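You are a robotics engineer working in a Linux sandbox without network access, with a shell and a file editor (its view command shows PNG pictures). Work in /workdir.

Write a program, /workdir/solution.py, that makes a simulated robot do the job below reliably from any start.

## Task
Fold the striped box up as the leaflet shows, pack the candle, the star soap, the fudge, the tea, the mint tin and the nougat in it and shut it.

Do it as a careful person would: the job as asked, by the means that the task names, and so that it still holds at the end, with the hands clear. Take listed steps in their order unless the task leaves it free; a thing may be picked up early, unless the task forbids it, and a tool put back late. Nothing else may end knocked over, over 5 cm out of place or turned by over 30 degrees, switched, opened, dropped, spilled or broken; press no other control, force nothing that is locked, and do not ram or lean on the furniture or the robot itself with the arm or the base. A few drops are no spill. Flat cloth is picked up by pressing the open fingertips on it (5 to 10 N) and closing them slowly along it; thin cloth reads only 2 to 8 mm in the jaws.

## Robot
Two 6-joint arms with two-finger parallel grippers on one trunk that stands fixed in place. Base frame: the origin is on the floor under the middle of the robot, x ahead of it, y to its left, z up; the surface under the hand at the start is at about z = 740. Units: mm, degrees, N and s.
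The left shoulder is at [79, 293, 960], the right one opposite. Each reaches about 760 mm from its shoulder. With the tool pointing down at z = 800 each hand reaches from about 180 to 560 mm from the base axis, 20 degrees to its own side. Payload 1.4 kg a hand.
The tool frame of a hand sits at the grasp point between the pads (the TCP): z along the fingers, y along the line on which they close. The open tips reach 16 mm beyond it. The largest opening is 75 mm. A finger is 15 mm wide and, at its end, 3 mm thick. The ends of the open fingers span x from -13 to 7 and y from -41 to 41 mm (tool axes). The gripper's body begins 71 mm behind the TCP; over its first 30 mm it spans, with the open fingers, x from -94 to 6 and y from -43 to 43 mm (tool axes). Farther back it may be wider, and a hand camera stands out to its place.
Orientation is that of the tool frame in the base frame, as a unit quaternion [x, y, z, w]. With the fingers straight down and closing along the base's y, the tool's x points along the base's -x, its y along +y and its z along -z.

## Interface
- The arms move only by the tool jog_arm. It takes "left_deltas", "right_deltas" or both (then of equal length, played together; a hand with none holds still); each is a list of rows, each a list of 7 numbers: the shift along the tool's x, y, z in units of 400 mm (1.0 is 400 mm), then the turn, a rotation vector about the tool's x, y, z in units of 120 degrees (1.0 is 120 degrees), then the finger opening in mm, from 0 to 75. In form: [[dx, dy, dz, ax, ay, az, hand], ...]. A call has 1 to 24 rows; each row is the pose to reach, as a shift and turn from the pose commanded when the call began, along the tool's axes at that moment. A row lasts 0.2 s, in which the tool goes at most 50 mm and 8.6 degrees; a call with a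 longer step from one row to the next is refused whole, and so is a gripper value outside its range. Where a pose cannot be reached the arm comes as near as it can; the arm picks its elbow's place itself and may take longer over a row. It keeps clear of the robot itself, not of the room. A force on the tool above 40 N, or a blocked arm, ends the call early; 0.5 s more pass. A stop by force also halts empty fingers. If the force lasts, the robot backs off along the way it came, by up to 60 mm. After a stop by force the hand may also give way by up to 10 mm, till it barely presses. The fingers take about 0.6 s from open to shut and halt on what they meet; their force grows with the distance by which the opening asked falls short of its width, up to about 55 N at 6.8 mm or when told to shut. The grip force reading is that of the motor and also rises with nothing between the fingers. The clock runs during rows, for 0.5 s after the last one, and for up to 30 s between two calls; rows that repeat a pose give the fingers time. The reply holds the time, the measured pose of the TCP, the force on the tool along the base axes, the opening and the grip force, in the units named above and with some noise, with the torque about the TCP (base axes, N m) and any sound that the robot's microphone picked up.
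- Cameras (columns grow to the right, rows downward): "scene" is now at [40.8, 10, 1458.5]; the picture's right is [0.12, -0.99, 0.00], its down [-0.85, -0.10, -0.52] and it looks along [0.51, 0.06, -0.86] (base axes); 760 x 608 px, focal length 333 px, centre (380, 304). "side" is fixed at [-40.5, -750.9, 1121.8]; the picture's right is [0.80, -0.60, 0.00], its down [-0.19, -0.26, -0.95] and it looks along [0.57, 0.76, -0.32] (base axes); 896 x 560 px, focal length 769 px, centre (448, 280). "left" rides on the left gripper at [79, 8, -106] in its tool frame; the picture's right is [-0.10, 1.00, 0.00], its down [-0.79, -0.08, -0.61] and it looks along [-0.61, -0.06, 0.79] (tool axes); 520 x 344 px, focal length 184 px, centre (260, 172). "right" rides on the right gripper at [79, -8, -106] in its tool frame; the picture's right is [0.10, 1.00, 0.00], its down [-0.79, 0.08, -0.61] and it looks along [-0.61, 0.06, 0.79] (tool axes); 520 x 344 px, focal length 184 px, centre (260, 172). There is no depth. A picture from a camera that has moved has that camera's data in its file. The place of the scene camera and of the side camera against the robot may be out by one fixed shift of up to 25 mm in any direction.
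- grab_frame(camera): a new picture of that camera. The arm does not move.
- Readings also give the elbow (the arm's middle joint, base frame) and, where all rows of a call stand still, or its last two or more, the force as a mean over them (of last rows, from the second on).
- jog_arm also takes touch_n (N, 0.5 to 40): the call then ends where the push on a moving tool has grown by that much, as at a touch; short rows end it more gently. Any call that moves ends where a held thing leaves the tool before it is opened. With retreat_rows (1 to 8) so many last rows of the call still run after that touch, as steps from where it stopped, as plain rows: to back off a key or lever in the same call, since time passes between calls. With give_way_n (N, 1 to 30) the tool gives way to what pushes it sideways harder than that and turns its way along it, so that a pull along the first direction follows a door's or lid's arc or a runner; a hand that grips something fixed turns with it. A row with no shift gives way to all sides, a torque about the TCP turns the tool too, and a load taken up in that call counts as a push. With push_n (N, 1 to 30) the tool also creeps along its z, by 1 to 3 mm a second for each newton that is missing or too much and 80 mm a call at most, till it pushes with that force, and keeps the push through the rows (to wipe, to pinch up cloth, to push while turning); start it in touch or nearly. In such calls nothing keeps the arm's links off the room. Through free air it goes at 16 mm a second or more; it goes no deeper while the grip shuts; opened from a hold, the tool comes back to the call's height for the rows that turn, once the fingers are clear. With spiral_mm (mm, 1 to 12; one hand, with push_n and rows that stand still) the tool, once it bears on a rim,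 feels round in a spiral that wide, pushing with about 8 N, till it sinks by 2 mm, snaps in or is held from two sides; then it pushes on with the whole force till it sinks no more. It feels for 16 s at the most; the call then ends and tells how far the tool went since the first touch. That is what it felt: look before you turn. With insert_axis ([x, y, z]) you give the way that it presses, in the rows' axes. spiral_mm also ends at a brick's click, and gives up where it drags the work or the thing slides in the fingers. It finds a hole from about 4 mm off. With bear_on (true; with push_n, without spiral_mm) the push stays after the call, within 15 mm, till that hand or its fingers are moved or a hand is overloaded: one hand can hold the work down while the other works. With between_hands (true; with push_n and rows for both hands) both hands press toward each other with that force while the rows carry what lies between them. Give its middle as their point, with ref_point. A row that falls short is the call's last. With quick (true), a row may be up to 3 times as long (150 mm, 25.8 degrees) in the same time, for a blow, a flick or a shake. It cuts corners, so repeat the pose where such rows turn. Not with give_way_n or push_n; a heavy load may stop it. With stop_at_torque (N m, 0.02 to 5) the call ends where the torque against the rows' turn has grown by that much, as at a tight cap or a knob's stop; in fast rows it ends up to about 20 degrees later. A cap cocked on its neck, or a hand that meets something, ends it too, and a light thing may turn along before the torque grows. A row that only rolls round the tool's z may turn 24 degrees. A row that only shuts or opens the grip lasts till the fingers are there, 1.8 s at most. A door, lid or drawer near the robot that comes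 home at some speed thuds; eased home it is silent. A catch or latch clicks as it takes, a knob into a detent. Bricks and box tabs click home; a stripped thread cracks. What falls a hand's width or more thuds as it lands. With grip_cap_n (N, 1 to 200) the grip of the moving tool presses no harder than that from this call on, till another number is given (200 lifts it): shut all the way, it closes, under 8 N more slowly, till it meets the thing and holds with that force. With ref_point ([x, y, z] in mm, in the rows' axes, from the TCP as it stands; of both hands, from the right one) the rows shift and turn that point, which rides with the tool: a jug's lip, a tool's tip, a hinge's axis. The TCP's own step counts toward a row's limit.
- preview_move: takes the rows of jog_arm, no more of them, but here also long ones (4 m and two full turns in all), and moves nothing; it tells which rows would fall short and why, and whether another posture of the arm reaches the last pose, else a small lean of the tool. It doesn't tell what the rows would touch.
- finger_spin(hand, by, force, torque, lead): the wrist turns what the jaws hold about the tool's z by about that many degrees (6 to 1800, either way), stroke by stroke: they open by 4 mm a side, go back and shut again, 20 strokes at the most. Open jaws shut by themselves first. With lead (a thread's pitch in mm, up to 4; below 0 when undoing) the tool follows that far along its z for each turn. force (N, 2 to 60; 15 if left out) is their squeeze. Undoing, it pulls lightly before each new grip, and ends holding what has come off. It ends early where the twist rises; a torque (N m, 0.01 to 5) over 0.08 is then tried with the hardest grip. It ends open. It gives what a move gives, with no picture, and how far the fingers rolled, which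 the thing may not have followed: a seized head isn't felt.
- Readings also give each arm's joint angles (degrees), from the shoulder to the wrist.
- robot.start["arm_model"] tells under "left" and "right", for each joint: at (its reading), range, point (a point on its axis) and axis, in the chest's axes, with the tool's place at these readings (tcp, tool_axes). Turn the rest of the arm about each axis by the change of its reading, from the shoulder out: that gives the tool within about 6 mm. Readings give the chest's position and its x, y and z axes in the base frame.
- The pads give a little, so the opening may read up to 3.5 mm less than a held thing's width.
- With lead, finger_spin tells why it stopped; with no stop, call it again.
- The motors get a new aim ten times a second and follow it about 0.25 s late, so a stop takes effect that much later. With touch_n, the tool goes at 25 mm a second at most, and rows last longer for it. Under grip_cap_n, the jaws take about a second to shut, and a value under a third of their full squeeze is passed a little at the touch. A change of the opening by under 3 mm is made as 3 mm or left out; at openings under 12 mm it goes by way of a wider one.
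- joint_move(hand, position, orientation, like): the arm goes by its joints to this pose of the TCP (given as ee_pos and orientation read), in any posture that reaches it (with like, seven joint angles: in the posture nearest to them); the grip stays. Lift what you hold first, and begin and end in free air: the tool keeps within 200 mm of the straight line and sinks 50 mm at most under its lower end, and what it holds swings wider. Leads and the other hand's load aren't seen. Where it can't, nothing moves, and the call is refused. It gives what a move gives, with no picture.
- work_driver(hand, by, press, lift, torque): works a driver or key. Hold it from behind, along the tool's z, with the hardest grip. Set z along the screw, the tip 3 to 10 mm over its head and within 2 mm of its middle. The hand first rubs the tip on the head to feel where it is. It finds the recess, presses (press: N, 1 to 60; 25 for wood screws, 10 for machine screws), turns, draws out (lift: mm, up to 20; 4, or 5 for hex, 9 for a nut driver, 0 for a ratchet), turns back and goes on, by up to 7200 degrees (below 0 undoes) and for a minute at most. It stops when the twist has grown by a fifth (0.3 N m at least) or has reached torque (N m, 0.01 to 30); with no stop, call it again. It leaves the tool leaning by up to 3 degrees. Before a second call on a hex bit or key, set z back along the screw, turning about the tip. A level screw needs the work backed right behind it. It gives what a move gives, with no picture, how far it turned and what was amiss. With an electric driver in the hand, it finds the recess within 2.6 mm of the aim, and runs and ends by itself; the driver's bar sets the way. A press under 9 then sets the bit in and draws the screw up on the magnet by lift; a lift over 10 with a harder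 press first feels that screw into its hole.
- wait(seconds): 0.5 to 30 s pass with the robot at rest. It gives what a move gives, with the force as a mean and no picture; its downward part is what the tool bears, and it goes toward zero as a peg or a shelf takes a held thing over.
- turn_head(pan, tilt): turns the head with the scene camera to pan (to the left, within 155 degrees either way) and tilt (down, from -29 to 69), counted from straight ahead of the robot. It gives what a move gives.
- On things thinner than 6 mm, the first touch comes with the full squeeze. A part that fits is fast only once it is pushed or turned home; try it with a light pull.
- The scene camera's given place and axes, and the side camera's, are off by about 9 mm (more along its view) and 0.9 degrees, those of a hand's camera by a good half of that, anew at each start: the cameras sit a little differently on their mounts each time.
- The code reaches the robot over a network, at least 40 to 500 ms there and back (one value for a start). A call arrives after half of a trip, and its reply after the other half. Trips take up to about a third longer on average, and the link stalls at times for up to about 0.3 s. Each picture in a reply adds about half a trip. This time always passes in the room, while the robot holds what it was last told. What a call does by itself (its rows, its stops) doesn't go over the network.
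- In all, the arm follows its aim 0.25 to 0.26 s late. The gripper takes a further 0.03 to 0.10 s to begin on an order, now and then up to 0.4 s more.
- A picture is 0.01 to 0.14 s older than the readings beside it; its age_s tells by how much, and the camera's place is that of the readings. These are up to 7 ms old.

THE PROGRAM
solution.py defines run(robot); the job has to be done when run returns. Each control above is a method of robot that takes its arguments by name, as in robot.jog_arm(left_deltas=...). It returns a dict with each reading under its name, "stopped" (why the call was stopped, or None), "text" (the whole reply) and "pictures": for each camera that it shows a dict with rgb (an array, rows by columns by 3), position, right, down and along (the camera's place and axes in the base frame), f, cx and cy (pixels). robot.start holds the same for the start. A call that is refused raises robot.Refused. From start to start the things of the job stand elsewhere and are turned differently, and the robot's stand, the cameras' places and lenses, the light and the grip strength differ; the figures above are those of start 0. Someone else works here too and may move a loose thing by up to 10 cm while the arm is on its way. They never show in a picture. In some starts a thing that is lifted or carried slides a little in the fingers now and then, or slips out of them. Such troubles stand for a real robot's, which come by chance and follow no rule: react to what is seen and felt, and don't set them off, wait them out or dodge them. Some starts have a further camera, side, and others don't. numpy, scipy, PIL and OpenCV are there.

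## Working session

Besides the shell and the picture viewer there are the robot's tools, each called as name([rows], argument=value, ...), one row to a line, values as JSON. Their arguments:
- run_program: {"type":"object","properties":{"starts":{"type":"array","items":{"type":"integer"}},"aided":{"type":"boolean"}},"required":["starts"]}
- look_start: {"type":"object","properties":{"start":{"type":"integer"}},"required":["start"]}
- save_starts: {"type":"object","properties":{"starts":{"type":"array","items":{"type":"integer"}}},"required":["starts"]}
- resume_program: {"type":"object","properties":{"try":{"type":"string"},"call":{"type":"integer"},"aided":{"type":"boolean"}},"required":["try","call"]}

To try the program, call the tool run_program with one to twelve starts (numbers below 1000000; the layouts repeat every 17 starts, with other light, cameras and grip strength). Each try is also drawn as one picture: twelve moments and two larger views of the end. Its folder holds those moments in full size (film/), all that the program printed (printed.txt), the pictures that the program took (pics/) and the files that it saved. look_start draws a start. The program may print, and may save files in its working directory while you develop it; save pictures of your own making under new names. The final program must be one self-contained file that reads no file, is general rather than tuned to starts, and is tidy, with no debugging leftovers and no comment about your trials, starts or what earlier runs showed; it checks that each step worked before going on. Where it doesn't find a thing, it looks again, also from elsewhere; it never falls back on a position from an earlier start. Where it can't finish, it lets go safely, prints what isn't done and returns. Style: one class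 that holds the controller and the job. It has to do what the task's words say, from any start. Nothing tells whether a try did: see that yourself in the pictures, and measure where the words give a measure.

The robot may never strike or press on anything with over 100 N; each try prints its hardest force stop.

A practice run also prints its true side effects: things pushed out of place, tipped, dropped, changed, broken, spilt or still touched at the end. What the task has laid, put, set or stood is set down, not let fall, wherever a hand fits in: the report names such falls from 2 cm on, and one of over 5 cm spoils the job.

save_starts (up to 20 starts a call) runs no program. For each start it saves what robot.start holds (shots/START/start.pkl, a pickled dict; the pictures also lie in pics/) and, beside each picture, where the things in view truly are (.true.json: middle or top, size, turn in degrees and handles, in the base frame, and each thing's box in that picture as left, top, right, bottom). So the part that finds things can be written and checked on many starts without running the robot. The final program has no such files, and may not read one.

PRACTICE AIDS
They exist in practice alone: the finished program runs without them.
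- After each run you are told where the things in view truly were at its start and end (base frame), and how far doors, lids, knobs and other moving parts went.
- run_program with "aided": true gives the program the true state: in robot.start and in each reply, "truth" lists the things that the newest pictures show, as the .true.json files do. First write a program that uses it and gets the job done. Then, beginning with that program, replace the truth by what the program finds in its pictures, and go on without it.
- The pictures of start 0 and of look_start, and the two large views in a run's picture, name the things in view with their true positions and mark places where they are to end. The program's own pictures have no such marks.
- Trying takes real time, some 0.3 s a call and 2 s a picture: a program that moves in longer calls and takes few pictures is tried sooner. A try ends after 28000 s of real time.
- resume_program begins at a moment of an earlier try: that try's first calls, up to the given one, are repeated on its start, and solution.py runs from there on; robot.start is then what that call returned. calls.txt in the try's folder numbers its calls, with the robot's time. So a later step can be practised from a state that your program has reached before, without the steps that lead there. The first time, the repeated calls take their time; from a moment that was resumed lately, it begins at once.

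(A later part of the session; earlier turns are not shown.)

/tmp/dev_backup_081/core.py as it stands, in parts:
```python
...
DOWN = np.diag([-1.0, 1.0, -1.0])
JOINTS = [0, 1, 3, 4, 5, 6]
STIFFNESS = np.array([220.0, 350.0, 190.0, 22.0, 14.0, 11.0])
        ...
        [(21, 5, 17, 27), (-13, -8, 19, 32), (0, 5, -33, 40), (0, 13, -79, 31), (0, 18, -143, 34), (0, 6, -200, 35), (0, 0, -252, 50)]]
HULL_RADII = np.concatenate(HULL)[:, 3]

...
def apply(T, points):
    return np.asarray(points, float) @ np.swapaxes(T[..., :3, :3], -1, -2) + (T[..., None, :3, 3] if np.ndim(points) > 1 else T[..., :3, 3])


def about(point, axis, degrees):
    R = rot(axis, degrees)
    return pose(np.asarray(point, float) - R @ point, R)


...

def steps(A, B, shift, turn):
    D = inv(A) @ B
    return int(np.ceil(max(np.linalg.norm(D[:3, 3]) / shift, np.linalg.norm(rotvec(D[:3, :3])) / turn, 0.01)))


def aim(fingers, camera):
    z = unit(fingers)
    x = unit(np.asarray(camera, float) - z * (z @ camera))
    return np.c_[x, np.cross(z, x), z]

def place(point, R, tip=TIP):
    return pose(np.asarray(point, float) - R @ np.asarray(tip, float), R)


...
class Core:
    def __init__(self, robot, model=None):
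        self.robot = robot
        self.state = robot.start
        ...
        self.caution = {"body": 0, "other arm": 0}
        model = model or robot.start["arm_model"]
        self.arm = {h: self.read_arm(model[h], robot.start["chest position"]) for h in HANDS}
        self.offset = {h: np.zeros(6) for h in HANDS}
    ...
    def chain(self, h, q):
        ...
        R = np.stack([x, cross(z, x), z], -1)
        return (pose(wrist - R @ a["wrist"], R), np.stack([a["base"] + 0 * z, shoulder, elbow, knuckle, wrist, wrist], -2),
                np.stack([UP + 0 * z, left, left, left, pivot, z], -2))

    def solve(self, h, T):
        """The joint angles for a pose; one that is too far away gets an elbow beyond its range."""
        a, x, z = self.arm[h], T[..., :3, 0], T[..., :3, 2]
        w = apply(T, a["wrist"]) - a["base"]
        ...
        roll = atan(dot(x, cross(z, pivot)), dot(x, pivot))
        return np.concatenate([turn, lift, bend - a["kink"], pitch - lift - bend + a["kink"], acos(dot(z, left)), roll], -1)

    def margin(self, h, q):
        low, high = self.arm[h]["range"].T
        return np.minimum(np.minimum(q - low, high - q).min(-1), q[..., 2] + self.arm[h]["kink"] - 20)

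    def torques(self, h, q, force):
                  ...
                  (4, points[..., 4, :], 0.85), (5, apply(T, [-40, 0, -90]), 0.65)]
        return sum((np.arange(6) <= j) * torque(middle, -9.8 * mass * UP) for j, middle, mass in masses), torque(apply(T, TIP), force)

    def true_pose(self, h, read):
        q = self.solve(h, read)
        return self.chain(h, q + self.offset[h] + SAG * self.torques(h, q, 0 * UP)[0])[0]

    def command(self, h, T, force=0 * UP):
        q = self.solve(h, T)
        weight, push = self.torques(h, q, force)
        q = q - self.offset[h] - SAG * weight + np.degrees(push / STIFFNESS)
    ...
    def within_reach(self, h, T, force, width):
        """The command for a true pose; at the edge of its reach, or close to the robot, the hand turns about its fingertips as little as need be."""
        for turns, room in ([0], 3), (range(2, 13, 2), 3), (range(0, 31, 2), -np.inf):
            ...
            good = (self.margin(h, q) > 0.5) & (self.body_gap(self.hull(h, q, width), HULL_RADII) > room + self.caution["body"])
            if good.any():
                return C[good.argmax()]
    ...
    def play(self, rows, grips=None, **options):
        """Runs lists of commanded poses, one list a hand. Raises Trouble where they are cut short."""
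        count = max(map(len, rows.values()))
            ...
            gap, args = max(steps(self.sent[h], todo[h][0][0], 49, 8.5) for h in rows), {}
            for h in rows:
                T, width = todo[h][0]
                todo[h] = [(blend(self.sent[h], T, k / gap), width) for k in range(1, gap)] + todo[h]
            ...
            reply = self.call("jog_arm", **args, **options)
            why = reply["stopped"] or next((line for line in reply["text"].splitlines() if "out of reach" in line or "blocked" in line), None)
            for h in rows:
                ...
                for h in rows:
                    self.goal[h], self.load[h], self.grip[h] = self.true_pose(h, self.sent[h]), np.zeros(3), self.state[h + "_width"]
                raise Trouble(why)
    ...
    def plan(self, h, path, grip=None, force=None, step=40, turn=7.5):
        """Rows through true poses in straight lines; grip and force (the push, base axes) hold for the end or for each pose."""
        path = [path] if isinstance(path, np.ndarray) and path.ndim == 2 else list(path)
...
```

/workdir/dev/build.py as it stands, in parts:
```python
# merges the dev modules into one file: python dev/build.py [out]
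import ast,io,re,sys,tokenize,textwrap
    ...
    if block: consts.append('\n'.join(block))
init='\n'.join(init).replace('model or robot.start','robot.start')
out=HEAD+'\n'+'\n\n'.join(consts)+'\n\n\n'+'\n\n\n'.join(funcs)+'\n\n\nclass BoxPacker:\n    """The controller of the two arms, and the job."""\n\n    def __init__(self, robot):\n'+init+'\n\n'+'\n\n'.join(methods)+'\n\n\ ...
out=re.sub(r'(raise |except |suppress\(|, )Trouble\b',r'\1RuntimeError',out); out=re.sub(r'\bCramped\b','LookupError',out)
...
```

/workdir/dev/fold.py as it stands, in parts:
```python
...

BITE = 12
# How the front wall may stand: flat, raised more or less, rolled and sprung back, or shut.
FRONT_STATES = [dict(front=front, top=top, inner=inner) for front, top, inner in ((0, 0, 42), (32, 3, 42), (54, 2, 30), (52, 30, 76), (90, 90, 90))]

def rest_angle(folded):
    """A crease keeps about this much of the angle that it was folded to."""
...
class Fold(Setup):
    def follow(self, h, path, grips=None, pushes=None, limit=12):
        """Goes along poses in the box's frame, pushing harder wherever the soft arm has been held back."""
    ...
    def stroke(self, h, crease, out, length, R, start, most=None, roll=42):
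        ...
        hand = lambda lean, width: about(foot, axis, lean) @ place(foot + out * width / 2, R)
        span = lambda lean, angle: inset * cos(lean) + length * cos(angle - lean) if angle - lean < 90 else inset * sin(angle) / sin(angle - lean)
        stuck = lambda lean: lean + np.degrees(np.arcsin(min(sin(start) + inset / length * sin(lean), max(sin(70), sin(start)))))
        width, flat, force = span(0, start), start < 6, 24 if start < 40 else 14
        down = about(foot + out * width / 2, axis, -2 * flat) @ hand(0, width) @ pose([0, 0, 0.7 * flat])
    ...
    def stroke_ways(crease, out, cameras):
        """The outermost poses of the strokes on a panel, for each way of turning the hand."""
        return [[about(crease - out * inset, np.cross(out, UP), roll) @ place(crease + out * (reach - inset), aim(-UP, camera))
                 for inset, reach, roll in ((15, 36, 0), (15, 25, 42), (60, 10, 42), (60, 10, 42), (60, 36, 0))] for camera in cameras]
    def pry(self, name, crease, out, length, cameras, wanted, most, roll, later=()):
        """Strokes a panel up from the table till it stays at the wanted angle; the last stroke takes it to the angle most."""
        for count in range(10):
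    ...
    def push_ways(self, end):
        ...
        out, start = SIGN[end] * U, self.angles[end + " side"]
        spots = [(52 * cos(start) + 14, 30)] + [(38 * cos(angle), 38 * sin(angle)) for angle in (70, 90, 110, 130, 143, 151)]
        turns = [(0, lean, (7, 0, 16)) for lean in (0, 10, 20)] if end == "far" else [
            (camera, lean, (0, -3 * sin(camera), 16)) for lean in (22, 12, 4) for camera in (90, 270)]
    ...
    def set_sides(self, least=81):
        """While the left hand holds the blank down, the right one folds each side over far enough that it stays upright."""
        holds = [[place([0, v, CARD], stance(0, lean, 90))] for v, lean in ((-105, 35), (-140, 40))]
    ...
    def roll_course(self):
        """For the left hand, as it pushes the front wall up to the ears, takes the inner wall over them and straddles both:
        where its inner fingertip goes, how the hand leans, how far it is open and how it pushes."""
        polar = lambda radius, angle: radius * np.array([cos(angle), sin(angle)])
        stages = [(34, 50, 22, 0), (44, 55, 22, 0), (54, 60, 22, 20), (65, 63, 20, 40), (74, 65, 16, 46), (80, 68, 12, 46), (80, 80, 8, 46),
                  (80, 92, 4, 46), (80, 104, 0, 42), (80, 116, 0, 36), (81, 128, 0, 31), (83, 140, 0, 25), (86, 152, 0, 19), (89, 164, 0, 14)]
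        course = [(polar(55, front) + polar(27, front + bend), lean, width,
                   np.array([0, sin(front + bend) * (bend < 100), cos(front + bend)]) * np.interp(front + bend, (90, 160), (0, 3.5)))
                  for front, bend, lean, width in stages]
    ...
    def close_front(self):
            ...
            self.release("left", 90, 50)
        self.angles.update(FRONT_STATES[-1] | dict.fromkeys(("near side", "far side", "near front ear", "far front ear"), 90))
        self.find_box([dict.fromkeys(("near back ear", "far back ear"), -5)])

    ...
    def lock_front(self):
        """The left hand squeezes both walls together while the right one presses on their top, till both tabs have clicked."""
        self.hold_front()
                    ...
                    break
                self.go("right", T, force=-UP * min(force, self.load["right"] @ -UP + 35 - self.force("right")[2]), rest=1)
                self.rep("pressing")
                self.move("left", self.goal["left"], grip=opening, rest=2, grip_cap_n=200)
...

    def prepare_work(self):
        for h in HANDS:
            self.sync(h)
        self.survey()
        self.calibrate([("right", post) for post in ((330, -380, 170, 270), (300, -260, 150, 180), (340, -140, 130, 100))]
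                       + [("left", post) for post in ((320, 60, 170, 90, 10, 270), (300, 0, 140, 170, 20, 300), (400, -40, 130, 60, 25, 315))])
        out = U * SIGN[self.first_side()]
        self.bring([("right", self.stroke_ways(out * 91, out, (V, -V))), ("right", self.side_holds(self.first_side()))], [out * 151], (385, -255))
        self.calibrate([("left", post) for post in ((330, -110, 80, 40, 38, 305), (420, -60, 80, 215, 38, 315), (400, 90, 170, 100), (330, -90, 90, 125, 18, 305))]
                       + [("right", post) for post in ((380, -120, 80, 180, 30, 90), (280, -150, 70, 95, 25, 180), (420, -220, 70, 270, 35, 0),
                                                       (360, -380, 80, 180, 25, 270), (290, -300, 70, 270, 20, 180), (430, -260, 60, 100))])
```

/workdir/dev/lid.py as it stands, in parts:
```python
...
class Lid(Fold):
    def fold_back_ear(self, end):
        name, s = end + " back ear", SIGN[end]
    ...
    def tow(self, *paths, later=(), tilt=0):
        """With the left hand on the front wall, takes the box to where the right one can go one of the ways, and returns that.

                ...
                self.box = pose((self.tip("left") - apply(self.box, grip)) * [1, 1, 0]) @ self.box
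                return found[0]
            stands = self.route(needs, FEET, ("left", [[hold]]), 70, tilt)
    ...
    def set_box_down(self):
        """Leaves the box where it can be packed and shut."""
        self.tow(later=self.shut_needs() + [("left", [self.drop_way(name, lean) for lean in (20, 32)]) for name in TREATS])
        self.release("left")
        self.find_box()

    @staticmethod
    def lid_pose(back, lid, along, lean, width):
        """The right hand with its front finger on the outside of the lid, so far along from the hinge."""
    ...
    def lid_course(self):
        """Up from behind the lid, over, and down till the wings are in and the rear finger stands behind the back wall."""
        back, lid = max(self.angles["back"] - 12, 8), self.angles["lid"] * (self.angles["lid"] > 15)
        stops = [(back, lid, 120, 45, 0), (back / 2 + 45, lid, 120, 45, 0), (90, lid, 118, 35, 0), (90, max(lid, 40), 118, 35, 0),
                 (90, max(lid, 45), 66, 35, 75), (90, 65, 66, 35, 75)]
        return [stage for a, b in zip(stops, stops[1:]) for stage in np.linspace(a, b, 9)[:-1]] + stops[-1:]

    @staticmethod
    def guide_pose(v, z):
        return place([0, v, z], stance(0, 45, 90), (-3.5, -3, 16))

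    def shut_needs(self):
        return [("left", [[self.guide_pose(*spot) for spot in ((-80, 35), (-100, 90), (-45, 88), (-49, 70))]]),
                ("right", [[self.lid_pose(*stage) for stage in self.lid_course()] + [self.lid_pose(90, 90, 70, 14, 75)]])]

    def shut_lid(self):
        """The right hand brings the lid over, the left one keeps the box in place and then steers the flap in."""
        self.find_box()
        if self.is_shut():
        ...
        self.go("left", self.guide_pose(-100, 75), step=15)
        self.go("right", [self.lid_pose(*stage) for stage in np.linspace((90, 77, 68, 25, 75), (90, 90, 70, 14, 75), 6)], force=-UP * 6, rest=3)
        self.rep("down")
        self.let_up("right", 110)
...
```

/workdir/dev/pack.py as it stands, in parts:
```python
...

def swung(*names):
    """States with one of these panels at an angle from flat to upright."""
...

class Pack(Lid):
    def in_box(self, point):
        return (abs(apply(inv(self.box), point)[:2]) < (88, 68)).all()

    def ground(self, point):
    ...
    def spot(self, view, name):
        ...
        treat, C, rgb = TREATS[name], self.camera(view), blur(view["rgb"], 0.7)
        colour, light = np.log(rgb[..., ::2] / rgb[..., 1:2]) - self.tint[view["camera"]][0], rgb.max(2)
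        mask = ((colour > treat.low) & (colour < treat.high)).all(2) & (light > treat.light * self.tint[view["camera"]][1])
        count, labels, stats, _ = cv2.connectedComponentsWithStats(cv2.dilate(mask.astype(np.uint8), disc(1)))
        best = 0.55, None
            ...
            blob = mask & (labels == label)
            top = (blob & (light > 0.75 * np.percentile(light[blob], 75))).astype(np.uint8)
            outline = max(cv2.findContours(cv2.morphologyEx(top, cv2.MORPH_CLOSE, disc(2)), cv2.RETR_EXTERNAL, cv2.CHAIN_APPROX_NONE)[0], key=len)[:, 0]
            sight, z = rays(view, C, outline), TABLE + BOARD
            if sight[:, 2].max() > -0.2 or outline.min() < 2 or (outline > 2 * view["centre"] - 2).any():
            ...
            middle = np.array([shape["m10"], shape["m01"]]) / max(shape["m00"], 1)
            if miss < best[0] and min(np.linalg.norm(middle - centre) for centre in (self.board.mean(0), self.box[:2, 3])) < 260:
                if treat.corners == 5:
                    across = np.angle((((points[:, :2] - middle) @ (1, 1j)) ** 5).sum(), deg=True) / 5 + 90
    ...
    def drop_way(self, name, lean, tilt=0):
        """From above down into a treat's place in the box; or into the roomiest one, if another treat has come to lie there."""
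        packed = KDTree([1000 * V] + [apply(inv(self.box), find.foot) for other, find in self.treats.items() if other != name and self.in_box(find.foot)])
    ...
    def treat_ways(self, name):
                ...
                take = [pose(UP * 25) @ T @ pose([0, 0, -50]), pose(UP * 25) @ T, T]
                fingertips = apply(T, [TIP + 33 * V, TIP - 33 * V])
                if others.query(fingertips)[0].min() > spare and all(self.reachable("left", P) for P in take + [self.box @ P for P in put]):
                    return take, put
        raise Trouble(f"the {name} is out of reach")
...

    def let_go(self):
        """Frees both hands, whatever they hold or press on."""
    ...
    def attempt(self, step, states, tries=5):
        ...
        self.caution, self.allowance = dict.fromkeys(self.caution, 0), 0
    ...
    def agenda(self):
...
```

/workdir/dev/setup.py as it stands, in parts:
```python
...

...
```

```bash
cd /workdir/dev; cp /tmp/solution.py /tmp/sol_a.py; python - <<'EOF_PY'
from ed import edit
edit('core.py',
('JOINTS = [0','HULL_RADII ='),
'''# The joints that move; how stiff each is (N m a radian), and how far it sags unread (degrees for each N m).
JOINTS = [0, 1, 3, 4, 5, 6]
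STIFFNESS = np.array([220.0, 350.0, 190.0, 22.0, 14.0, 11.0])
SAG = np.array([0.0, 0.08, 0.03, 0.55, 0.9, 0.0])
# Balls (x, y, z, radius) that outline an arm, in the frames of the hand, each finger, the wrist and the forearm.
FLANK = [(-11, 37, -79, 8), (-48, 39, -85, 4), (-87, 41, -75, 6), (89, 17, -127, 3)]
SPINE = [(-101, 0, -85, 6), (98, 0, -120, 7), (70, 0, -125, 6), (29, 0, -122, 6), (-46, 0, -147, 28)]
FINGER = [(4, 3, 15, 3), (0, 13, -11, 5), (2, 25, -55, 5), (-46, 24, -33, 4), (-91, 21, -55, 7)]
HULL = [[(x, side * y, z, r) for x, y, z, r in FLANK for side in (1, -1)] + SPINE,
        FINGER, [(x, -y, z, r) for x, y, z, r in FINGER],
        [(4, 0, -3, 29), (-73, 0, 7, 31), (-30, 0, -9, 30), (-73, 0, -22, 29), (-2, 0, -71, 48)],
        [(21, 5, 17, 27), (-13, -8, 19, 32), (0, 5, -33, 40), (0, 13, -79, 31), (0, 18, -143, 34), (0, 6, -200, 35),
         (0, 0, -252, 50)]]
''',
('    return np.asarray(points, float) @ np.swapaxes','\n\n\ndef about'),
'''    shift = T[..., None, :3, 3] if np.ndim(points) > 1 else T[..., :3, 3]
    return np.asarray(points, float) @ np.swapaxes(T[..., :3, :3], -1, -2) + shift''',
'def about(point, axis, degrees):\n','def about(point, axis, degrees):\n    """A turn round an axis through a point."""\n',
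'def steps(A, B, shift, turn):\n','def steps(A, B, shift, turn):\n    """How many steps of at most this shift and turn lead from one pose to another."""\n',
'def aim(fingers, camera):\n','def aim(fingers, camera):\n    """A hand\'s orientation, from where its fingers point and on which side its camera is."""\n',
'def place(point, R, tip=TIP):\n','def place(point, R, tip=TIP):\n    """The pose that puts a spot on the hand at a point."""\n',
'''        model = model or robot.start["arm_model"]
        self.arm = {h: self.read_arm(model[h], robot.start["chest position"]) for h in HANDS}''',
'''        self.arm = {h: self.read_arm(robot.start["arm_model"][h], robot.start["chest position"]) for h in HANDS}''',
'robot, model=None','robot',
'''    @staticmethod
    def read_arm''','''    # The arms

    @staticmethod
    def read_arm''',
('        return (pose(wrist - R @ a["wrist"], R)','\n\n    def solve'),
'''        points = np.stack([a["base"] + 0 * z, shoulder, elbow, knuckle, wrist, wrist], -2)
        return pose(wrist - R @ a["wrist"], R), points, np.stack([UP + 0 * z, left, left, left, pivot, z], -2)''',
('        return np.concatenate([turn, lift, bend','\n\n    def margin'),
'''        bow, swing = pitch - lift - bend + a["kink"], acos(dot(z, left))
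        return np.concatenate([turn, lift, bend - a["kink"], bow, swing, roll], -1)''',
'    def margin(self, h, q):\n','    def margin(self, h, q):\n        """How many degrees the tightest joint has to spare."""\n',
('        return sum((np.arange(6) <= j)','\n\n    def true_pose'),
'''        weight = sum((np.arange(6) <= j) * torque(middle, -9.8 * mass * UP) for j, middle, mass in masses)
        return weight, torque(apply(T, TIP), force)''',
'    def true_pose(self, h, read):\n','    def true_pose(self, h, read):\n        """Where a hand really is when its pose reads like this."""\n',
'    def command(self, h, T, force=0 * UP):\n','    def command(self, h, T, force=0 * UP):\n        """The pose and joint angles to ask for, so that the soft arm takes a true pose and pushes with a force."""\n',
('        """The command for a true pose; at','            if good.any()'),
'''        """The command for a true pose; where that can't be had, turned about the fingertips as little as need be."""
        for turns, room in ([0], 3), (range(2, 13, 2), 3), (range(0, 31, 2), -np.inf):
            turned = [about(apply(T, TIP), axis, turn) @ T for turn in turns for axis in (U, V, UP, -U, -V, -UP)]
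            C, q = self.command(h, np.array(turned), force)
            gap = self.body_gap(self.hull(h, q, width), HULL_RADII)
            good = (self.margin(h, q) > 0.5) & (gap > room + self.caution["body"])
''',
'Raises Trouble where they are cut short.','Raises where they are cut short.',
('            why = reply["stopped"] or','            for h in rows:\n                T, self.grip'),
'''            short = [line for line in reply["text"].splitlines() if "out of reach" in line or "blocked" in line]
            why = reply["stopped"] or next(iter(short), None)
''',
'''self.goal[h], self.load[h], self.grip[h] = self.true_pose(h, self.sent[h]), np.zeros(3), self.state[h + "_width"]''',
'''self.goal[h], self.load[h] = self.true_pose(h, self.sent[h]), np.zeros(3)
                    self.grip[h] = self.state[h + "_width"]''',
'Rows through true poses in straight lines; grip and force (the push, base axes) hold for the end or for each pose.',
'Rows straight through true poses; grip and force (the push, base axes) hold for the end or for each pose.')
edit('sight.py',
'TABLE = 740.0\nCARD = 1.5','# The height of the table, and the thickness of the card and of the board.\nTABLE, CARD, BOARD = 740.0, 1.5, 9.0',
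"""; v runs from front to lid.""",".",
('    for s, end, way in ((1','    return panels'),
'''    side = [(91, -67.2), (143, -67.2), (143, 67.2), (91, 67.2)]
    front_ear = [(92.3, -127.3), (130.5, -127.3), (141.2, -108), (141.2, -67.2), (92.3, -67.2)]
    back_ear = [(92.3, 67.2), (141.2, 67.2), (141.2, 103), (130.5, 124), (92.3, 124)]
    wing = [(87.7, 124.5), (103.9, 130.5), (118.4, 146), (132.5, 174.5), (132.5, 232.4), (87.7, 250)]
    for s, end, way in ((1, "near", list), (-1, "far", mirrored)):
        panels[end + " side"] = ("base", (91 * s, 0), (0, -s), way(side))
        panels[end + " front ear"] = (end + " side", (0, -67.2), (-1, 0), way(front_ear))
        panels[end + " back ear"] = (end + " side", (0, 67.2), (1, 0), way(back_ear))
        panels[end + " wing"] = ("lid", (87.7 * s, 0), (0, -s), way(wing))
''',
'def carried(name, by):\n','def carried(name, by):\n    """Whether a panel moves when another one is folded."""\n',
('        met |= (far > 0)','    return met'),
'''        inward = edge[:, 0] * reach[..., 1] - edge[:, 1] * reach[..., 0]
        met |= (far > 0) & (inward > -0.5 * np.linalg.norm(edge, axis=1)).all(1)
''',
'def level(T):\n','def level(T):\n    """A pose laid flat on the table."""\n',
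'def nominal_mount(h):\n','def nominal_mount(h):\n    """Where a hand\'s camera is said to sit in the tool frame."""\n',
'def blur(image, sigma):\n    return cv2.GaussianBlur(image, (0, 0), sigma)\n',
'''def blur(image, sigma):
    return cv2.GaussianBlur(image, (0, 0), sigma)


def disc(radius):
    return cv2.getStructuringElement(cv2.MORPH_ELLIPSE, (2 * radius + 1,) * 2)


def opened(mask, radius):
    return cv2.morphologyEx(mask.astype(np.uint8), cv2.MORPH_OPEN, disc(radius))


def closed(mask, radius):
    return cv2.morphologyEx(mask.astype(np.uint8), cv2.MORPH_CLOSE, disc(radius))


def outlines(mask):
    return cv2.findContours(mask, cv2.RETR_EXTERNAL, cv2.CHAIN_APPROX_NONE)[0]
''',
'robot, model=None):\n        super().__init__(robot, model)','robot):\n        super().__init__(robot)',
'    def camera(self, view):\n','    def camera(self, view):\n        """The true pose of the camera that took a picture."""\n',
('        points = points + face * CARD / 2','        keep = ((points'),
'''        outer_face = np.sign(((project(view, C, points + face) - pixels) * across).sum(1))[:, None]
        points = points + face * CARD / 2 * outer_face
''',
('        rows, best = np.arange(len(step))','        before, peak'),
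'''        window = np.hanning(6 * reach + 1)[2 * reach:4 * reach + 1]
        rows, best = np.arange(len(step)), np.clip((step * window).argmax(1), 1, 2 * reach - 1)
''',
('        result = dict(C=C, angles=angles','            shift, found, open_to_view'),
'''        folded = lambda x: angles | {name: angles[name] + x[6 + i] for i, name in enumerate(free)}
        for reach in reaches:
            seen = nudge(x, pivot) @ C
            names, points, pixels, across, placed = self.silhouette(view, seen, folded(x))
            if len(points) < 10:
                return dict(C=C, angles=angles, guess=angles, share=0, count=0, sigma=dict(free))
''',
('            slope = np.c_[across','            J = [-slope'),
'''            slope = np.c_[across, -(across * local[:, :2]).sum(1) / local[:, 2]]
            slope = slope * view["f"] / local[:, 2:] @ seen[:3, :3].T
''',
'angles={**angles, **{name: angles[name] + x[6 + i] for i, name in enumerate(free)}}, guess=angles,','angles=folded(x), guess=angles,',
', doubt=sigma[:6])',')',
'Slides and turns the box over the table to where the picture shows card inside its outline and none outside.',
'Slides and turns the model to where the picture shows card inside its outline and none outside.',
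('        card = cv2.morphologyEx((self.from_above','        count, _, stats'),
'''        card = self.from_above(view, view["card"], corner, (800, 1100)) > 0
        card = cv2.morphologyEx(card.astype(np.uint8), cv2.MORPH_OPEN, np.ones((7, 7)))
''',
'    def note_fingertips(self, view):\n','    def note_fingertips(self, view):\n        """Keeps where a hand\'s picture shows its own fingertips, which ties the camera to the hand."""\n',
('                    apex = np.array','                    self.tips.append'),
'''                    apex = np.array([columns[rows < rows.min() + 4].mean() + 0.5, rows.min()])
                    apex = np.array([left, top]) + apex / 4 - 0.5
''',
('        x = least_squares(','        self.adopt(x[:30])\n        self.stands'),
'''        guess = np.r_[self.errors, np.zeros(3 * len(self.stands))]
        x = least_squares(misses, guess, loss="soft_l1", f_scale=2, max_nfev=12).x
''')
edit('setup.py',
('MAP_CORNER, MAP_SIZE','\n\n\ndef towards'),
'''# Balls that fill a hand, and where each hand waits.
BALLS = np.array([(-5, 0, 8, 13), (-12, 0, -30, 24), (-26, 0, -72, 39), (-59, 0, -80, 49), (80, 0, -120, 26),
                  (35, 0, -128, 12), (-48, 0, -130, 36)], float)
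PARKED = {"left": (280, 280, 980), "right": (250, -520, 980)}
# The chart of the table.
MAP_CORNER, MAP_SIZE, MAP_CELL = np.array([0, -800]), (900, 1500), 3
# In the frame of the box: the middle of the blank, the points that it stands on, and which way its ends lie.
MIDDLE = np.array([0.0, 60.0, 0.0])
FEET = [(u, v, 0) for u in (-65, 65) for v in (-60, 60)]
SIGN = {"near": 1, "far": -1, "front": -1, "back": 1}''',
'Fingers down with the camera at a heading, then leaned so that the fingers point towards another heading.',
'Fingers down with the camera at a heading, then leaned so that the fingers point towards another heading.',
'For each cell of a grid of tolls: the least cost of getting there from the start, and the cell before it on that way.',
'For each cell of a grid of tolls: the least cost of getting there from the start, and the cell before it.',
('def disc(radius):','class Setup'),'',
('        shoulder = np.linalg.norm(abs(points)','        return (np.minimum(plate'),
'''        axis = self.arm["left"]["base"] + UP * np.minimum(points[..., 2:] - 960, 17)
        shoulder = np.linalg.norm(abs(points) - axis, axis=-1) - 65
''',
'Whether a hand can take a pose, and press if that is on the table, with its arm clear of the robot and of the leaning leaflet.',
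'Whether a hand can take a pose, and press if it is on the table, clear of the robot and the leaflet.',
('        return (self.margin(h, q) > margin) & (self.body_gap','\n\n    def gap('),
'''        free = (self.body_gap(balls, HULL_RADII) > margin + 2 + self.caution["body"]) & (mast > 180)
        return (self.margin(h, q) > margin) & free & (room > margin - 3)''',
'How much room there is between the two arms with the hands at these poses: as they truly stand, and as the robot reckons.',
'The room between the arms with the hands at these poses: as they truly stand, and as the robot reckons.',
('            wanted = np.min([np.minimum(least','            lack = np.max'),
'''            wanted = np.min([least + 0.2 * np.linalg.norm(tips - end, axis=-1) for end, least in ends], 0).clip(max=20)
''',
('        self.move(h, ends[(np.minimum','\n\n    def grasp'),
'''        room = np.minimum(self.gap_at(h, ends), 30) + 20 * self.reachable(h, ends, 0, self.grip[h])
        self.move(h, ends[(room + 0.2 * shifts[:, 2]).argmax()])''',
'The pose that pinches a panel with the fingertips at a spot; spot and directions are those of the flat blank.',
'The pose that pinches a panel at a spot; spot and directions are those of the flat blank.',
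'With both arms out of the way, finds the box again, and the angles that it may have near one of these states.',
'With both arms out of the way, finds the box again, and its angles near one of these states.',
('        views = [place([u, v, z], stance','        views = [T for T'),
'''        views = [place([u, v, z], stance(camera, lean, 90)) for z, lean in ((130, 0), (140, 25), (190, 0))
                 for camera in (0, 60, -60, 130, -130) for u, v in ((30, 0), (90, 60), (-30, 60), (30, -90))]
''',
('            fit = self.locate("right", doubts, 12','        if not fit:\n            raise'),
'''            doubtful = [state for state in states if min(map(doubts.get, state)) > 9]
            fit = self.locate("right", doubts, 12, doubtful) or fit
''',
('        """How much of the card\'s outline the right','\n\n    def find_again'),
'''        """How much of the outline the right hand's camera sees from a pose; the states' panels count most."""
        seen = [self.silhouette(self.optics["right"], T @ self.mount["right"], self.angles | state) for state in states]
        return sum((np.isin(names, list(state)) + 0.1) @ (pixels[:, 1] < 200)
                   for state, (names, _, pixels, *_) in zip(states, seen))''',
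"Maps the table's front edge, the distance from all that stands on it (free) and from all but the board (clear).",
"Maps the table's front edge, and the distance from all that is on it (free) or all but the board (clear).",
('        table = ((np.linalg.norm(chroma','        card, board ='),
'''        table = opened((np.linalg.norm(chroma, axis=2) < 0.06) & (lit > 0.5), 1)
''',
('        taken = cv2.morphologyEx(cv2.morph','        self.free, self.clear = (MAP'),
'''        taken = closed(opened(taken, 2), 4) & (1 - cv2.dilate(board, disc(9)))
''',
('                cv2.circle(lit,','        return lit'),
'''                radius = 75 * view["f"] / max((point - C[:3, 3]) @ C[:3, 2], 100)
                cv2.circle(lit, project(view, C, point).astype(int), int(radius), 0, -1)
''',
('        wood = cv2.morphologyEx(','        if not boxes'),
'''        boxes = [cv2.minAreaRect(outline) for outline in outlines(closed(opened(wood, 1), 3))]
''',
('        """Points of the box as it is folded now','\n\n    def box_room'),
'''        """Points of the box as it is folded now, at these shares of the way from each panel's middle to its rim."""
        names, points = RIM[0][::3], RIM[1][::3]
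        middle = lambda name: np.r_[np.mean(PANELS[name][3], 0), 0]
        return np.concatenate([apply(T, share * points[names == name] + (1 - share) * middle(name))
                               for name, T in frames(self.angles).items() for share in shares if name in names])''',
"Its high parts pass over the board; its flat ones pass under the robot's base plate, till the lid is about to be lifted.",
"Its high parts pass over the board; its flat ones under the robot's base plate, till the lid is to be lifted.",
"Stands that take the box, with a hand's hold on it and clear of other things, to a good place for the needs.",
"Stands that take the box, in a hand's hold and clear of other things, to a good place for the needs.",
('            if (count > 2 or wish is None','                return found'),
'''            settled = count > 2 or wish is None or np.linalg.norm(apply(self.box, MIDDLE)[:2] - wish) < 25
            if settled and (found := self.ways_here(needs, pads)):
''',
'The hold of the right hand that takes the box farthest along these stands, and the stands that it does for.',
"The right hand's hold that takes the box farthest along these stands, and the stands that it does for.",
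'Slides the blank with a fingertip, harder where the board lies on its edge, and returns where it is meant to go.',
"Slides the blank with a fingertip, harder where the board lies on its edge, and returns where it is bound.")
edit('fold.py',
'BITE = 12\n',"# How far short of a panel's edge the fingers are told to shut while they pry it up.\nBITE = 12\n",
"def rest_angle(folded):",'''# Poses to calibrate from, as hand, x, y, height and stance: high over the table, and low over the blank's usual place.
HIGH_POSTS = [("right", 330, -380, 170, 270), ("right", 300, -260, 150, 180), ("right", 340, -140, 130, 100),
              ("left", 320, 60, 170, 90, 10, 270), ("left", 300, 0, 140, 170, 20, 300),
              ("left", 400, -40, 130, 60, 25, 315)]
LOW_POSTS = [("left", 330, -110, 80, 40, 38, 305), ("left", 420, -60, 80, 215, 38, 315), ("left", 400, 90, 170, 100),
             ("left", 330, -90, 90, 125, 18, 305), ("right", 380, -120, 80, 180, 30, 90),
             ("right", 280, -150, 70, 95, 25, 180), ("right", 420, -220, 70, 270, 35, 0),
             ("right", 360, -380, 80, 180, 25, 270), ("right", 290, -300, 70, 270, 20, 180),
             ("right", 430, -260, 60, 100)]


def rest_angle(folded):''',
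'    def follow(self','    # Sides and front\n\n    def follow(self',
('        span = lambda lean','        width, flat, force'),
'''
        def span(lean, angle):
            """How far apart the fingertips are with the hand at a lean and the panel at an angle."""
            if angle - lean < 90:
                return inset * cos(lean) + length * cos(angle - lean)
            return inset * sin(angle) / sin(angle - lean)

        def stuck(lean):
            """The panel's angle while its edge stays on the fingertip."""
            sine = min(sin(start) + inset / length * sin(lean), max(sin(70), sin(start)))
            return lean + np.degrees(np.arcsin(sine))

''',
('        return [[about(crease - out * inset','\n\n    def pry'),
'''        extremes = (15, 36, 0), (15, 25, 42), (60, 10, 42), (60, 10, 42), (60, 36, 0)
        return [[about(crease - out * inset, np.cross(out, UP), roll)
                 @ place(crease + out * (reach - inset), aim(-UP, camera)) for inset, reach, roll in extremes]
                for camera in cameras]''',
'Strokes a panel up from the table till it stays at the wanted angle; the last stroke takes it to the angle most.',
'Strokes a panel up till it stays at the wanted angle; the last stroke takes it to the angle most.',
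('        spots = [(52 * cos(start) + 14','        turns = [(0, lean'),
'''        arc = [(38 * cos(angle), 38 * sin(angle)) for angle in (70, 90, 110, 130, 143, 151)]
        spots = [(52 * cos(start) + 14, 30), *arc]
''',
'While the left hand holds the blank down, the right one folds each side over far enough that it stays upright.',
'The left hand holds the blank down, the right one folds each side over far enough that it stays upright.',
('        """For the left hand, as it pushes','        polar ='),
'''        """Where the left hand's inner fingertip goes, how the hand leans, how far it is open and how it pushes.

        It pushes the front wall up to the ears, takes the inner wall over them and ends astride both."""
''',
('        stages = [(34, 50','        course = ['),
'''        stages = [(34, 50, 22, 0), (44, 55, 22, 0), (54, 60, 22, 20), (65, 63, 20, 40), (74, 65, 16, 46),
                  (80, 68, 12, 46), (80, 80, 8, 46), (80, 92, 4, 46), (80, 104, 0, 42), (80, 116, 0, 36),
                  (81, 128, 0, 31), (83, 140, 0, 25), (86, 152, 0, 19), (89, 164, 0, 14)]
''',
('        self.angles.update(FRONT_STATES[-1] | dict.fromkeys','        self.find_box([dict'),
'''        locked = "near side", "far side", "near front ear", "far front ear"
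        self.angles.update(FRONT_STATES[-1] | dict.fromkeys(locked, 90))
''',
'The left hand squeezes both walls together while the right one presses on their top, till both tabs have clicked.',
'The left hand squeezes the walls together and the right one presses on their top, till both tabs click.',
('                self.go("right", T, force=-UP * min(force','                self.rep("pressing")'),
'''                allowed = self.load["right"] @ -UP + 35 - self.force("right")[2]
                self.go("right", T, force=-UP * min(force, allowed), rest=1)
''',
('\n    def prepare_work',''),'')
edit('setup.py','for h, (x, y, z, *turn) in posts','for h, x, y, z, *turn in posts')
edit('lid.py',
'    def fold_back_ear(','    # Back and lid\n\n    def fold_back_ear(',
'With the left hand on the front wall, takes the box to where the right one can go one of the ways, and returns that.',
'Takes the box by its front wall to where the right hand can go one of the ways, and returns that way.',
('        self.tow(later=self.shut_needs()','        self.release("left")'),
'''        drops = [("left", [self.drop_way(name, lean) for lean in (20, 32)]) for name in TREATS]
        self.tow(later=self.shut_needs() + drops)
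''',
'Up from behind the lid, over, and down till the wings are in and the rear finger stands behind the back wall.',
'Up from behind the lid, over, and down till the wings are in and the rear finger is behind the back wall.',
('        stops = [(back, lid, 120','        return [stage for a, b'),
'''        stops = [(back, lid, 120, 45, 0), (back / 2 + 45, lid, 120, 45, 0), (90, lid, 118, 35, 0),
                 (90, max(lid, 40), 118, 35, 0), (90, max(lid, 45), 66, 35, 75), (90, 65, 66, 35, 75)]
''',
('        return [("left", [[self.guide_pose(*spot)','\n\n    def shut_lid'),
'''        guide = [self.guide_pose(*spot) for spot in ((-80, 35), (-100, 90), (-45, 88), (-49, 70))]
        push = [self.lid_pose(*stage) for stage in [*self.lid_course(), (90, 90, 70, 14, 75)]]
        return [("left", [guide]), ("right", [push])]''',
('        self.go("right", [self.lid_pose(*stage) for stage in np.linspace((90, 77','        self.rep("down")'),
'''        home = np.linspace((90, 77, 68, 25, 75), (90, 90, 70, 14, 75), 6)
        self.go("right", [self.lid_pose(*stage) for stage in home], force=-UP * 6, rest=3)
''',
'    def guide_pose(v, z):\n','    def guide_pose(v, z):\n        """The left hand with its shut fingertips before the front wall or the flap."""\n')
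edit('treats.py',"The pose that holds a treat which stands at a point, the star by two of its notches; the hand leans to its camera's side.",
"The pose that holds a treat standing at a point, the star by two notches; the hand leans to its camera's side.",
'Find = namedtuple','# Where a treat stands, and the heading on which the fingers close on it.\nFind = namedtuple')
edit('pack.py',
'    def in_box(self','    # Treats\n\n    def in_box(self',
('        colour, light = np.log','        count, labels'),
'''        tint, bright = self.tint[view["camera"]]
        colour, light = np.log(rgb[..., ::2] / rgb[..., 1:2]) - tint, rgb.max(2)
        mask = ((colour > treat.low) & (colour < treat.high)).all(2) & (light > treat.light * bright)
''',
('            top = (blob & (light','            sight, z ='),
'''            top = blob & (light > 0.75 * np.percentile(light[blob], 75))
            outline = max(outlines(closed(top, 2)), key=len)[:, 0]
''',
('            if miss < best[0] and min','                if treat.corners == 5'),
'''            away = min(np.linalg.norm(middle - centre) for centre in (self.board.mean(0), self.box[:2, 3]))
            if miss < best[0] and away < 260:
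''',
"From above down into a treat's place in the box; or into the roomiest one, if another treat has come to lie there.",
"From above down into a treat's place in the box; or into the roomiest one, if another treat lies there.",
('                fingertips = apply(T, [TIP','                    return take, put'),
'''                room = others.query(apply(T, [TIP + 33 * V, TIP - 33 * V]))[0].min()
                if room > spare and all(self.reachable("left", P) for P in take + [self.box @ P for P in put]):
''',
'    def let_go(self):','''    def prepare_work(self):
        """Finds the blank, calibrates on it and slides it to where the right hand can begin."""
        for h in HANDS:
            self.sync(h)
        self.survey()
        self.calibrate(HIGH_POSTS)
        out = U * SIGN[self.first_side()]
        needs = [("right", self.stroke_ways(out * 91, out, (V, -V))), ("right", self.side_holds(self.first_side()))]
        self.bring(needs, [out * 151], (385, -255))
        self.calibrate(LOW_POSTS)

    def let_go(self):''',
'Does a step; after trouble it lets go, looks at which of these states the box is in, and does the step anew.',
'Does a step; after trouble it lets go, looks which of these states the box is in, and tries anew.',
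('            yield f"fold the {end} front ear"','        yield "raise the front'),
'''            states = swung(end + " front ear") + [{end + " side": 65}]
            yield f"fold the {end} front ear", partial(self.fold_front_ear, end), states
''',
('            yield f"crease the {end} wing"','        yield "set the box down"'),
'''            yield f"crease the {end} wing", partial(self.crease_wing, end), swung(end + " wing", back=35)
        yield "crease the flap", self.crease_flap, swung("flap", back=18) + swung("flap", back=35)
''',
('def swung(*names):','\n\n\nclass Pack'),
'''def swung(*names, **others):
    """States with one of these panels at an angle from flat to upright."""
    return [others | {name: angle} for name in names for angle in (0, 30, 60, 85)]''')
edit('build.py',"init='\\n'.join(init).replace('model or robot.start','robot.start')","init='\\n'.join(init)")
EOF_PY
python lint.py | grep -v top; python build.py
cat > replay.py <<'EOF_PY'
# replays recorded replies to a built program and prints a digest of its calls: python replay.py FILE RUN
import sys,pickle,importlib.util,re,time,glob; sys.path.insert(0,'/workdir/dev')
import numpy as np
from dev2 import load
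spec=importlib.util.spec_from_file_location('s',sys.argv[1]); S=importlib.util.module_from_spec(spec); spec.loader.exec_module(S)
run=sys.argv[2]; log,_=load(run); txt=open(f'/workdir/runs/{run}/log.txt').read()
notes={int(n):'\n'.join(eval(t)) if t.endswith(']') else t[2:] for n,t in re.findall(r"^(\d+) \d+s    # (.*)$",txt,re.M)}
class R:
    class Refused(Exception): pass
    start=pickle.load(open(f"/workdir/shots/{int(run.split('start')[1])%17}/start.pkl",'rb')); i=0; out=[]
    def __getattr__(s,name):
        def f(**k):
            while s.i<len(log) and log[s.i]['name']!=name: s.i+=1
            if s.i>=len(log): raise SystemExit
            e=log[s.i]; s.i+=1
            s.out.append((s.i,name,np.concatenate([np.ravel(v) for v in k.values() if not isinstance(v,str)]+[[0]])))
            r=dict(e['state'],text=notes.get(e['n'],''),pictures=e['pic']); r.setdefault('stopped',None)
            return r
        return f
t=time.time()
try: S.run(R())
except SystemExit: pass
pickle.dump(R.out,open(sys.argv[1]+'.out','wb')); print(len(R.out),len(log),time.time()-t)
EOF_PY
export OMP_NUM_THREADS=1; (python replay.py /tmp/sol_a.py 081_start82 | tail -4) & python replay.py /tmp/solution.py 081_start82 | tail -4; wait
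python - <<'EOF_PY'
import pickle,numpy as np
a,b=(pickle.load(open(f,'rb')) for f in('/tmp/sol_a.py.out','/tmp/solution.py.out'))
bad=[(x[0],x[1]) for x,y in zip(a,b) if x[:2]!=y[:2] or x[2].shape!=y[2].shape or abs(x[2]-y[2]).max()>1e-4]; print(len(a),len(b),bad[:5])
EOF_PY
```

```text
pack unused work
1895 lines
Trouble: 'scene'
Trouble: 'scene'
Not done: set the box down, pack the candle, pack the star soap, pack the fudge, pack the tea, pack the mint tin, pack the nougat, check that all is packed, shut the lid, take the hands away
516 578 214.99924659729004
Trouble: 'scene'
Trouble: 'scene'
Not done: set the box down, pack the candle, pack the star soap, pack the fudge, pack the tea, pack the mint tin, pack the nougat, check that all is packed, shut the lid, take the hands away
516 578 216.82177925109863
516 516 []
```

```bash
cd /workdir; cp /tmp/solution.py solution.py; rm -rf /tmp/dev_backup_082; cp -r dev /tmp/dev_backup_082; sed -n '24,75p' solution.py; sed -n '/# Treats/,$p' solution.py | sed -n '1,40p;95,230p'
```

```text
HANDS = ("left", "right")
U, V, UP = np.eye(3)
TIP = np.array([0.0, 0.0, 16.0])
DOWN = np.diag([-1.0, 1.0, -1.0])
# The joints that move; how stiff each is (N m a radian), and how far it sags unread (degrees for each N m).
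JOINTS = [0, 1, 3, 4, 5, 6]
STIFFNESS = np.array([220.0, 350.0, 190.0, 22.0, 14.0, 11.0])
SAG = np.array([0.0, 0.08, 0.03, 0.55, 0.9, 0.0])
# Balls (x, y, z, radius) that outline an arm, in the frames of the hand, each finger, the wrist and the forearm.
FLANK = [(-11, 37, -79, 8), (-48, 39, -85, 4), (-87, 41, -75, 6), (89, 17, -127, 3)]
SPINE = [(-101, 0, -85, 6), (98, 0, -120, 7), (70, 0, -125, 6), (29, 0, -122, 6), (-46, 0, -147, 28)]
FINGER = [(4, 3, 15, 3), (0, 13, -11, 5), (2, 25, -55, 5), (-46, 24, -33, 4), (-91, 21, -55, 7)]
HULL = [[(x, side * y, z, r) for x, y, z, r in FLANK for side in (1, -1)] + SPINE,
        FINGER, [(x, -y, z, r) for x, y, z, r in FINGER],
        [(4, 0, -3, 29), (-73, 0, 7, 31), (-30, 0, -9, 30), (-73, 0, -22, 29), (-2, 0, -71, 48)],
        [(21, 5, 17, 27), (-13, -8, 19, 32), (0, 5, -33, 40), (0, 13, -79, 31), (0, 18, -143, 34), (0, 6, -200, 35),
         (0, 0, -252, 50)]]
HULL_RADII = np.concatenate(HULL)[:, 3]

# The height of the table, and the thickness of the card and of the board.
TABLE, CARD, BOARD = 740.0, 1.5, 9.0

# Balls that fill a hand, and where each hand waits.
BALLS = np.array([(-5, 0, 8, 13), (-12, 0, -30, 24), (-26, 0, -72, 39), (-59, 0, -80, 49), (80, 0, -120, 26),
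                  (35, 0, -128, 12), (-48, 0, -130, 36)], float)
PARKED = {"left": (280, 280, 980), "right": (250, -520, 980)}
# The chart of the table.
MAP_CORNER, MAP_SIZE, MAP_CELL = np.array([0, -800]), (900, 1500), 3
# In the frame of the box: the middle of the blank, the points that it stands on, and which way its ends lie.
MIDDLE = np.array([0.0, 60.0, 0.0])
FEET = [(u, v, 0) for u in (-65, 65) for v in (-60, 60)]
SIGN = {"near": 1, "far": -1, "front": -1, "back": 1}

# How far short of a panel's edge the fingers are told to shut while they pry it up.
BITE = 12
# How the front wall may stand: flat, raised more or less, rolled and sprung back, or shut.
FRONT_STATES = [dict(front=front, top=top, inner=inner)
                for front, top, inner in ((0, 0, 42), (32, 3, 42), (54, 2, 30), (52, 30, 76), (90, 90, 90))]
# Poses to calibrate from, as hand, x, y, height and stance: high over the table, and low over the blank's usual place.
HIGH_POSTS = [("right", 330, -380, 170, 270), ("right", 300, -260, 150, 180), ("right", 340, -140, 130, 100),
              ("left", 320, 60, 170, 90, 10, 270), ("left", 300, 0, 140, 170, 20, 300),
              ("left", 400, -40, 130, 60, 25, 315)]
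LOW_POSTS = [("left", 330, -110, 80, 40, 38, 305), ("left", 420, -60, 80, 215, 38, 315), ("left", 400, 90, 170, 100),
             ("left", 330, -90, 90, 125, 18, 305), ("right", 380, -120, 80, 180, 30, 90),
             ("right", 280, -150, 70, 95, 25, 180), ("right", 420, -220, 70, 270, 35, 0),
             ("right", 360, -380, 80, 180, 25, 270), ("right", 290, -300, 70, 270, 20, 180),
             ("right", 430, -260, 60, 100)]

# Width between the fingers, height, coloured area of the top, corners (0: round), place in the box,
# and the bounds of its colour and its least brightness, both relative to the table's.
Treat = namedtuple("Treat", "width height area corners slot low high light")
    # Treats

    def in_box(self, point):
        return (abs(apply(inv(self.box), point)[:2]) < (88, 68)).all()

    def ground(self, point):
        """The height of what a treat stands on at this place."""
        on_board = cv2.pointPolygonTest(self.board.astype(np.float32), tuple(map(float, point[:2])), False) > 0
        return TABLE + (CARD if self.in_box(point) else BOARD if on_board else 0)

    def spot(self, view, name):
        """Where a picture shows a treat, by the colour and size of its top; or None."""
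        treat, C, rgb = TREATS[name], self.camera(view), blur(view["rgb"], 0.7)
        tint, bright = self.tint[view["camera"]]
        colour, light = np.log(rgb[..., ::2] / rgb[..., 1:2]) - tint, rgb.max(2)
        mask = ((colour > treat.low) & (colour < treat.high)).all(2) & (light > treat.light * bright)
        count, labels, stats, _ = cv2.connectedComponentsWithStats(cv2.dilate(mask.astype(np.uint8), disc(1)))
        best = 0.55, None
        for label in np.nonzero(stats[1:, 4] > 50)[0] + 1:
            blob = mask & (labels == label)
            top = blob & (light > 0.75 * np.percentile(light[blob], 75))
            outline = max(outlines(closed(top, 2)), key=len)[:, 0]
            sight, z = rays(view, C, outline), TABLE + BOARD
            if sight[:, 2].max() > -0.2 or outline.min() < 2 or (outline > 2 * view["centre"] - 2).any():
                continue
            for _ in range(2):
                points = C[:3, 3] + sight * (z + treat.height - C[2, 3]) / sight[:, 2:]
                z = self.ground(points.mean(0))
            hull = cv2.convexHull(points[:, :2].astype(np.float32))
            shape = cv2.moments(hull)
            miss = abs(np.log(shape["m00"] / treat.area + 1e-9))
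            middle = np.array([shape["m10"], shape["m01"]]) / max(shape["m00"], 1)
            away = min(np.linalg.norm(middle - centre) for centre in (self.board.mean(0), self.box[:2, 3]))
            if miss < best[0] and away < 260:
                if treat.corners == 5:
                    across = np.angle((((points[:, :2] - middle) @ (1, 1j)) ** 5).sum(), deg=True) / 5 + 90
                else:
                    _, (a, b), turn = cv2.minAreaRect(hull)
                    across = turn + 90 * (a > b)
                best = miss, Find(np.r_[middle, z], across)

    def fetch(self, name):
        take, put = self.treat_ways(name)
        for _ in range(4):
            self.swing("left", take[0], grip=62)
            if name not in self.note_treats("left", self.unpacked()):
                raise RuntimeError(f"the {name} isn't where it was")
            take, put = self.treat_ways(name)
            if steps(self.goal["left"], take[0], 15, 20) == 1:
                break
        self.locate("scene", {"back": 6}, 6)
        self.move("left", take, step=15, rest=1)
        self.move("left", take[-1], grip=0, rest=6, grip_cap_n=15)
        self.check_treat(name)
        self.carrying = True
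        self.move("left", take[1::-1], step=20)
        self.swing("left", self.box @ put[0])
        self.go("left", put[1], step=12, rest=1)
        self.check_treat(name)
        self.carrying, self.treats[name] = False, Find(self.tip("left"), 0)
        self.go("left", put[1], grip=self.state["left_width"] + 8, rest=2, grip_cap_n=200)
        self.go("left", put[0], step=20, rest=1)
        self.note_treats("left", [name])

    def pack(self, name):
        self.seek(name)
        if name in self.unpacked():
            self.fetch(name)
        if name in self.unpacked():
            raise RuntimeError(f"the {name} isn't in the box")

    def pack_strays(self):
        """Makes sure that no treat lies outside the box."""
        self.park("left")
        self.note_treats("scene")
        for name in self.unpacked():
            self.pack(name)

    # The job

    def prepare_work(self):
        """Finds the blank, calibrates on it and slides it to where the right hand can begin."""
        for h in HANDS:
            self.sync(h)
        self.survey()
        self.calibrate(HIGH_POSTS)
        out = U * SIGN[self.first_side()]
        needs = [("right", self.stroke_ways(out * 91, out, (V, -V))), ("right", self.side_holds(self.first_side()))]
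        self.bring(needs, [out * 151], (385, -255))
        self.calibrate(LOW_POSTS)

    def let_go(self):
        """Frees both hands, whatever they hold or press on."""
        opening, self.carrying = 12 if self.carrying else 55, False
        for h in sorted(HANDS, key=lambda h: -self.tip(h)[2]):
            with suppress(RuntimeError, self.robot.Refused):
                if h == "left" and self.box is not None and self.box[2, 2] < 0.99:
                    self.move(h, level(self.box) @ self.here(h), force=[0 * UP], turn=4)
            with suppress(RuntimeError, self.robot.Refused):
                if 0.4 < self.state[h + "_width"] < 45:
                    self.move(h, self.hand(h), force=[0 * UP], grip=self.state[h + "_width"] + opening, rest=4,
                              grip_cap_n=200)
                self.goal[h], self.load[h] = self.hand(h), np.zeros(3)
                if self.tip(h)[2] < TABLE + 200:
                    self.move(h, self.goal[h] @ pose([0, 0, -30]), step=12)
            for _ in range(2):
                with suppress(RuntimeError, self.robot.Refused):
                    self.back_off(h)
        self.box = self.box if self.box is None else level(self.box)

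    def attempt(self, step, states, tries=5):
        """Does a step; after trouble it lets go, looks which of these states the box is in, and tries anew."""
        self.caution, self.allowance = dict.fromkeys(self.caution, 0), 0
        for count in range(tries):
            try:
                if count:
                    self.find_again(states)
                step()
                return True
            except Exception as trouble:
                print(f"Trouble: {trouble}")
                self.allowance += 7 * isinstance(trouble, LookupError)
                self.let_go()
        return False

    def agenda(self):
        """What is to be done, in order, with the states that each step may leave the box in."""
        yield "prepare the work", self.prepare_work, ()
        yield "raise the sides", self.raise_sides, swung("near side", "far side")
        yield "set the sides upright", self.set_sides, swung("near side", "far side")
        yield "bend the inner wall", self.bend_inner_wall, swung("inner")
        for end in "near", "far":
            states = swung(end + " front ear") + [{end + " side": 65}]
            yield f"fold the {end} front ear", partial(self.fold_front_ear, end), states
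        yield "raise the front wall", self.raise_front_wall, FRONT_STATES[:2]
        yield "roll and lock the inner wall", self.close_front, FRONT_STATES
        for end in "far", "near":
            yield f"fold the {end} back ear", partial(self.fold_back_ear, end), swung(end + " back ear")
        yield "raise the back wall", self.raise_back_wall, swung("back")[:3]
        for end in "near", "far":
            yield f"crease the {end} wing", partial(self.crease_wing, end), swung(end + " wing", back=35)
        yield "crease the flap", self.crease_flap, swung("flap", back=18) + swung("flap", back=35)
        yield "set the box down", self.set_box_down, swung("back")[:2]
        for name in TREATS:
            yield f"pack the {name}", partial(self.pack, name), ()
        yield "check that all is packed", self.pack_strays, ()
        yield "shut the lid", self.shut_lid, LID_STATES
        yield "take the hands away", self.clear_hands, LID_STATES

    def work(self):
        agenda = list(self.agenda())
        for done, (what, step, states) in enumerate(agenda):
            print(f"Next: {what}")
            if not self.attempt(step, states):
                with suppress(RuntimeError, self.robot.Refused):
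                    self.clear_hands()
                print("Not done:", ", ".join(what for what, *_ in agenda[done:]))
                return
        print("The box is folded, packed and shut.")


def run(robot):
    BoxPacker(robot).work()
```

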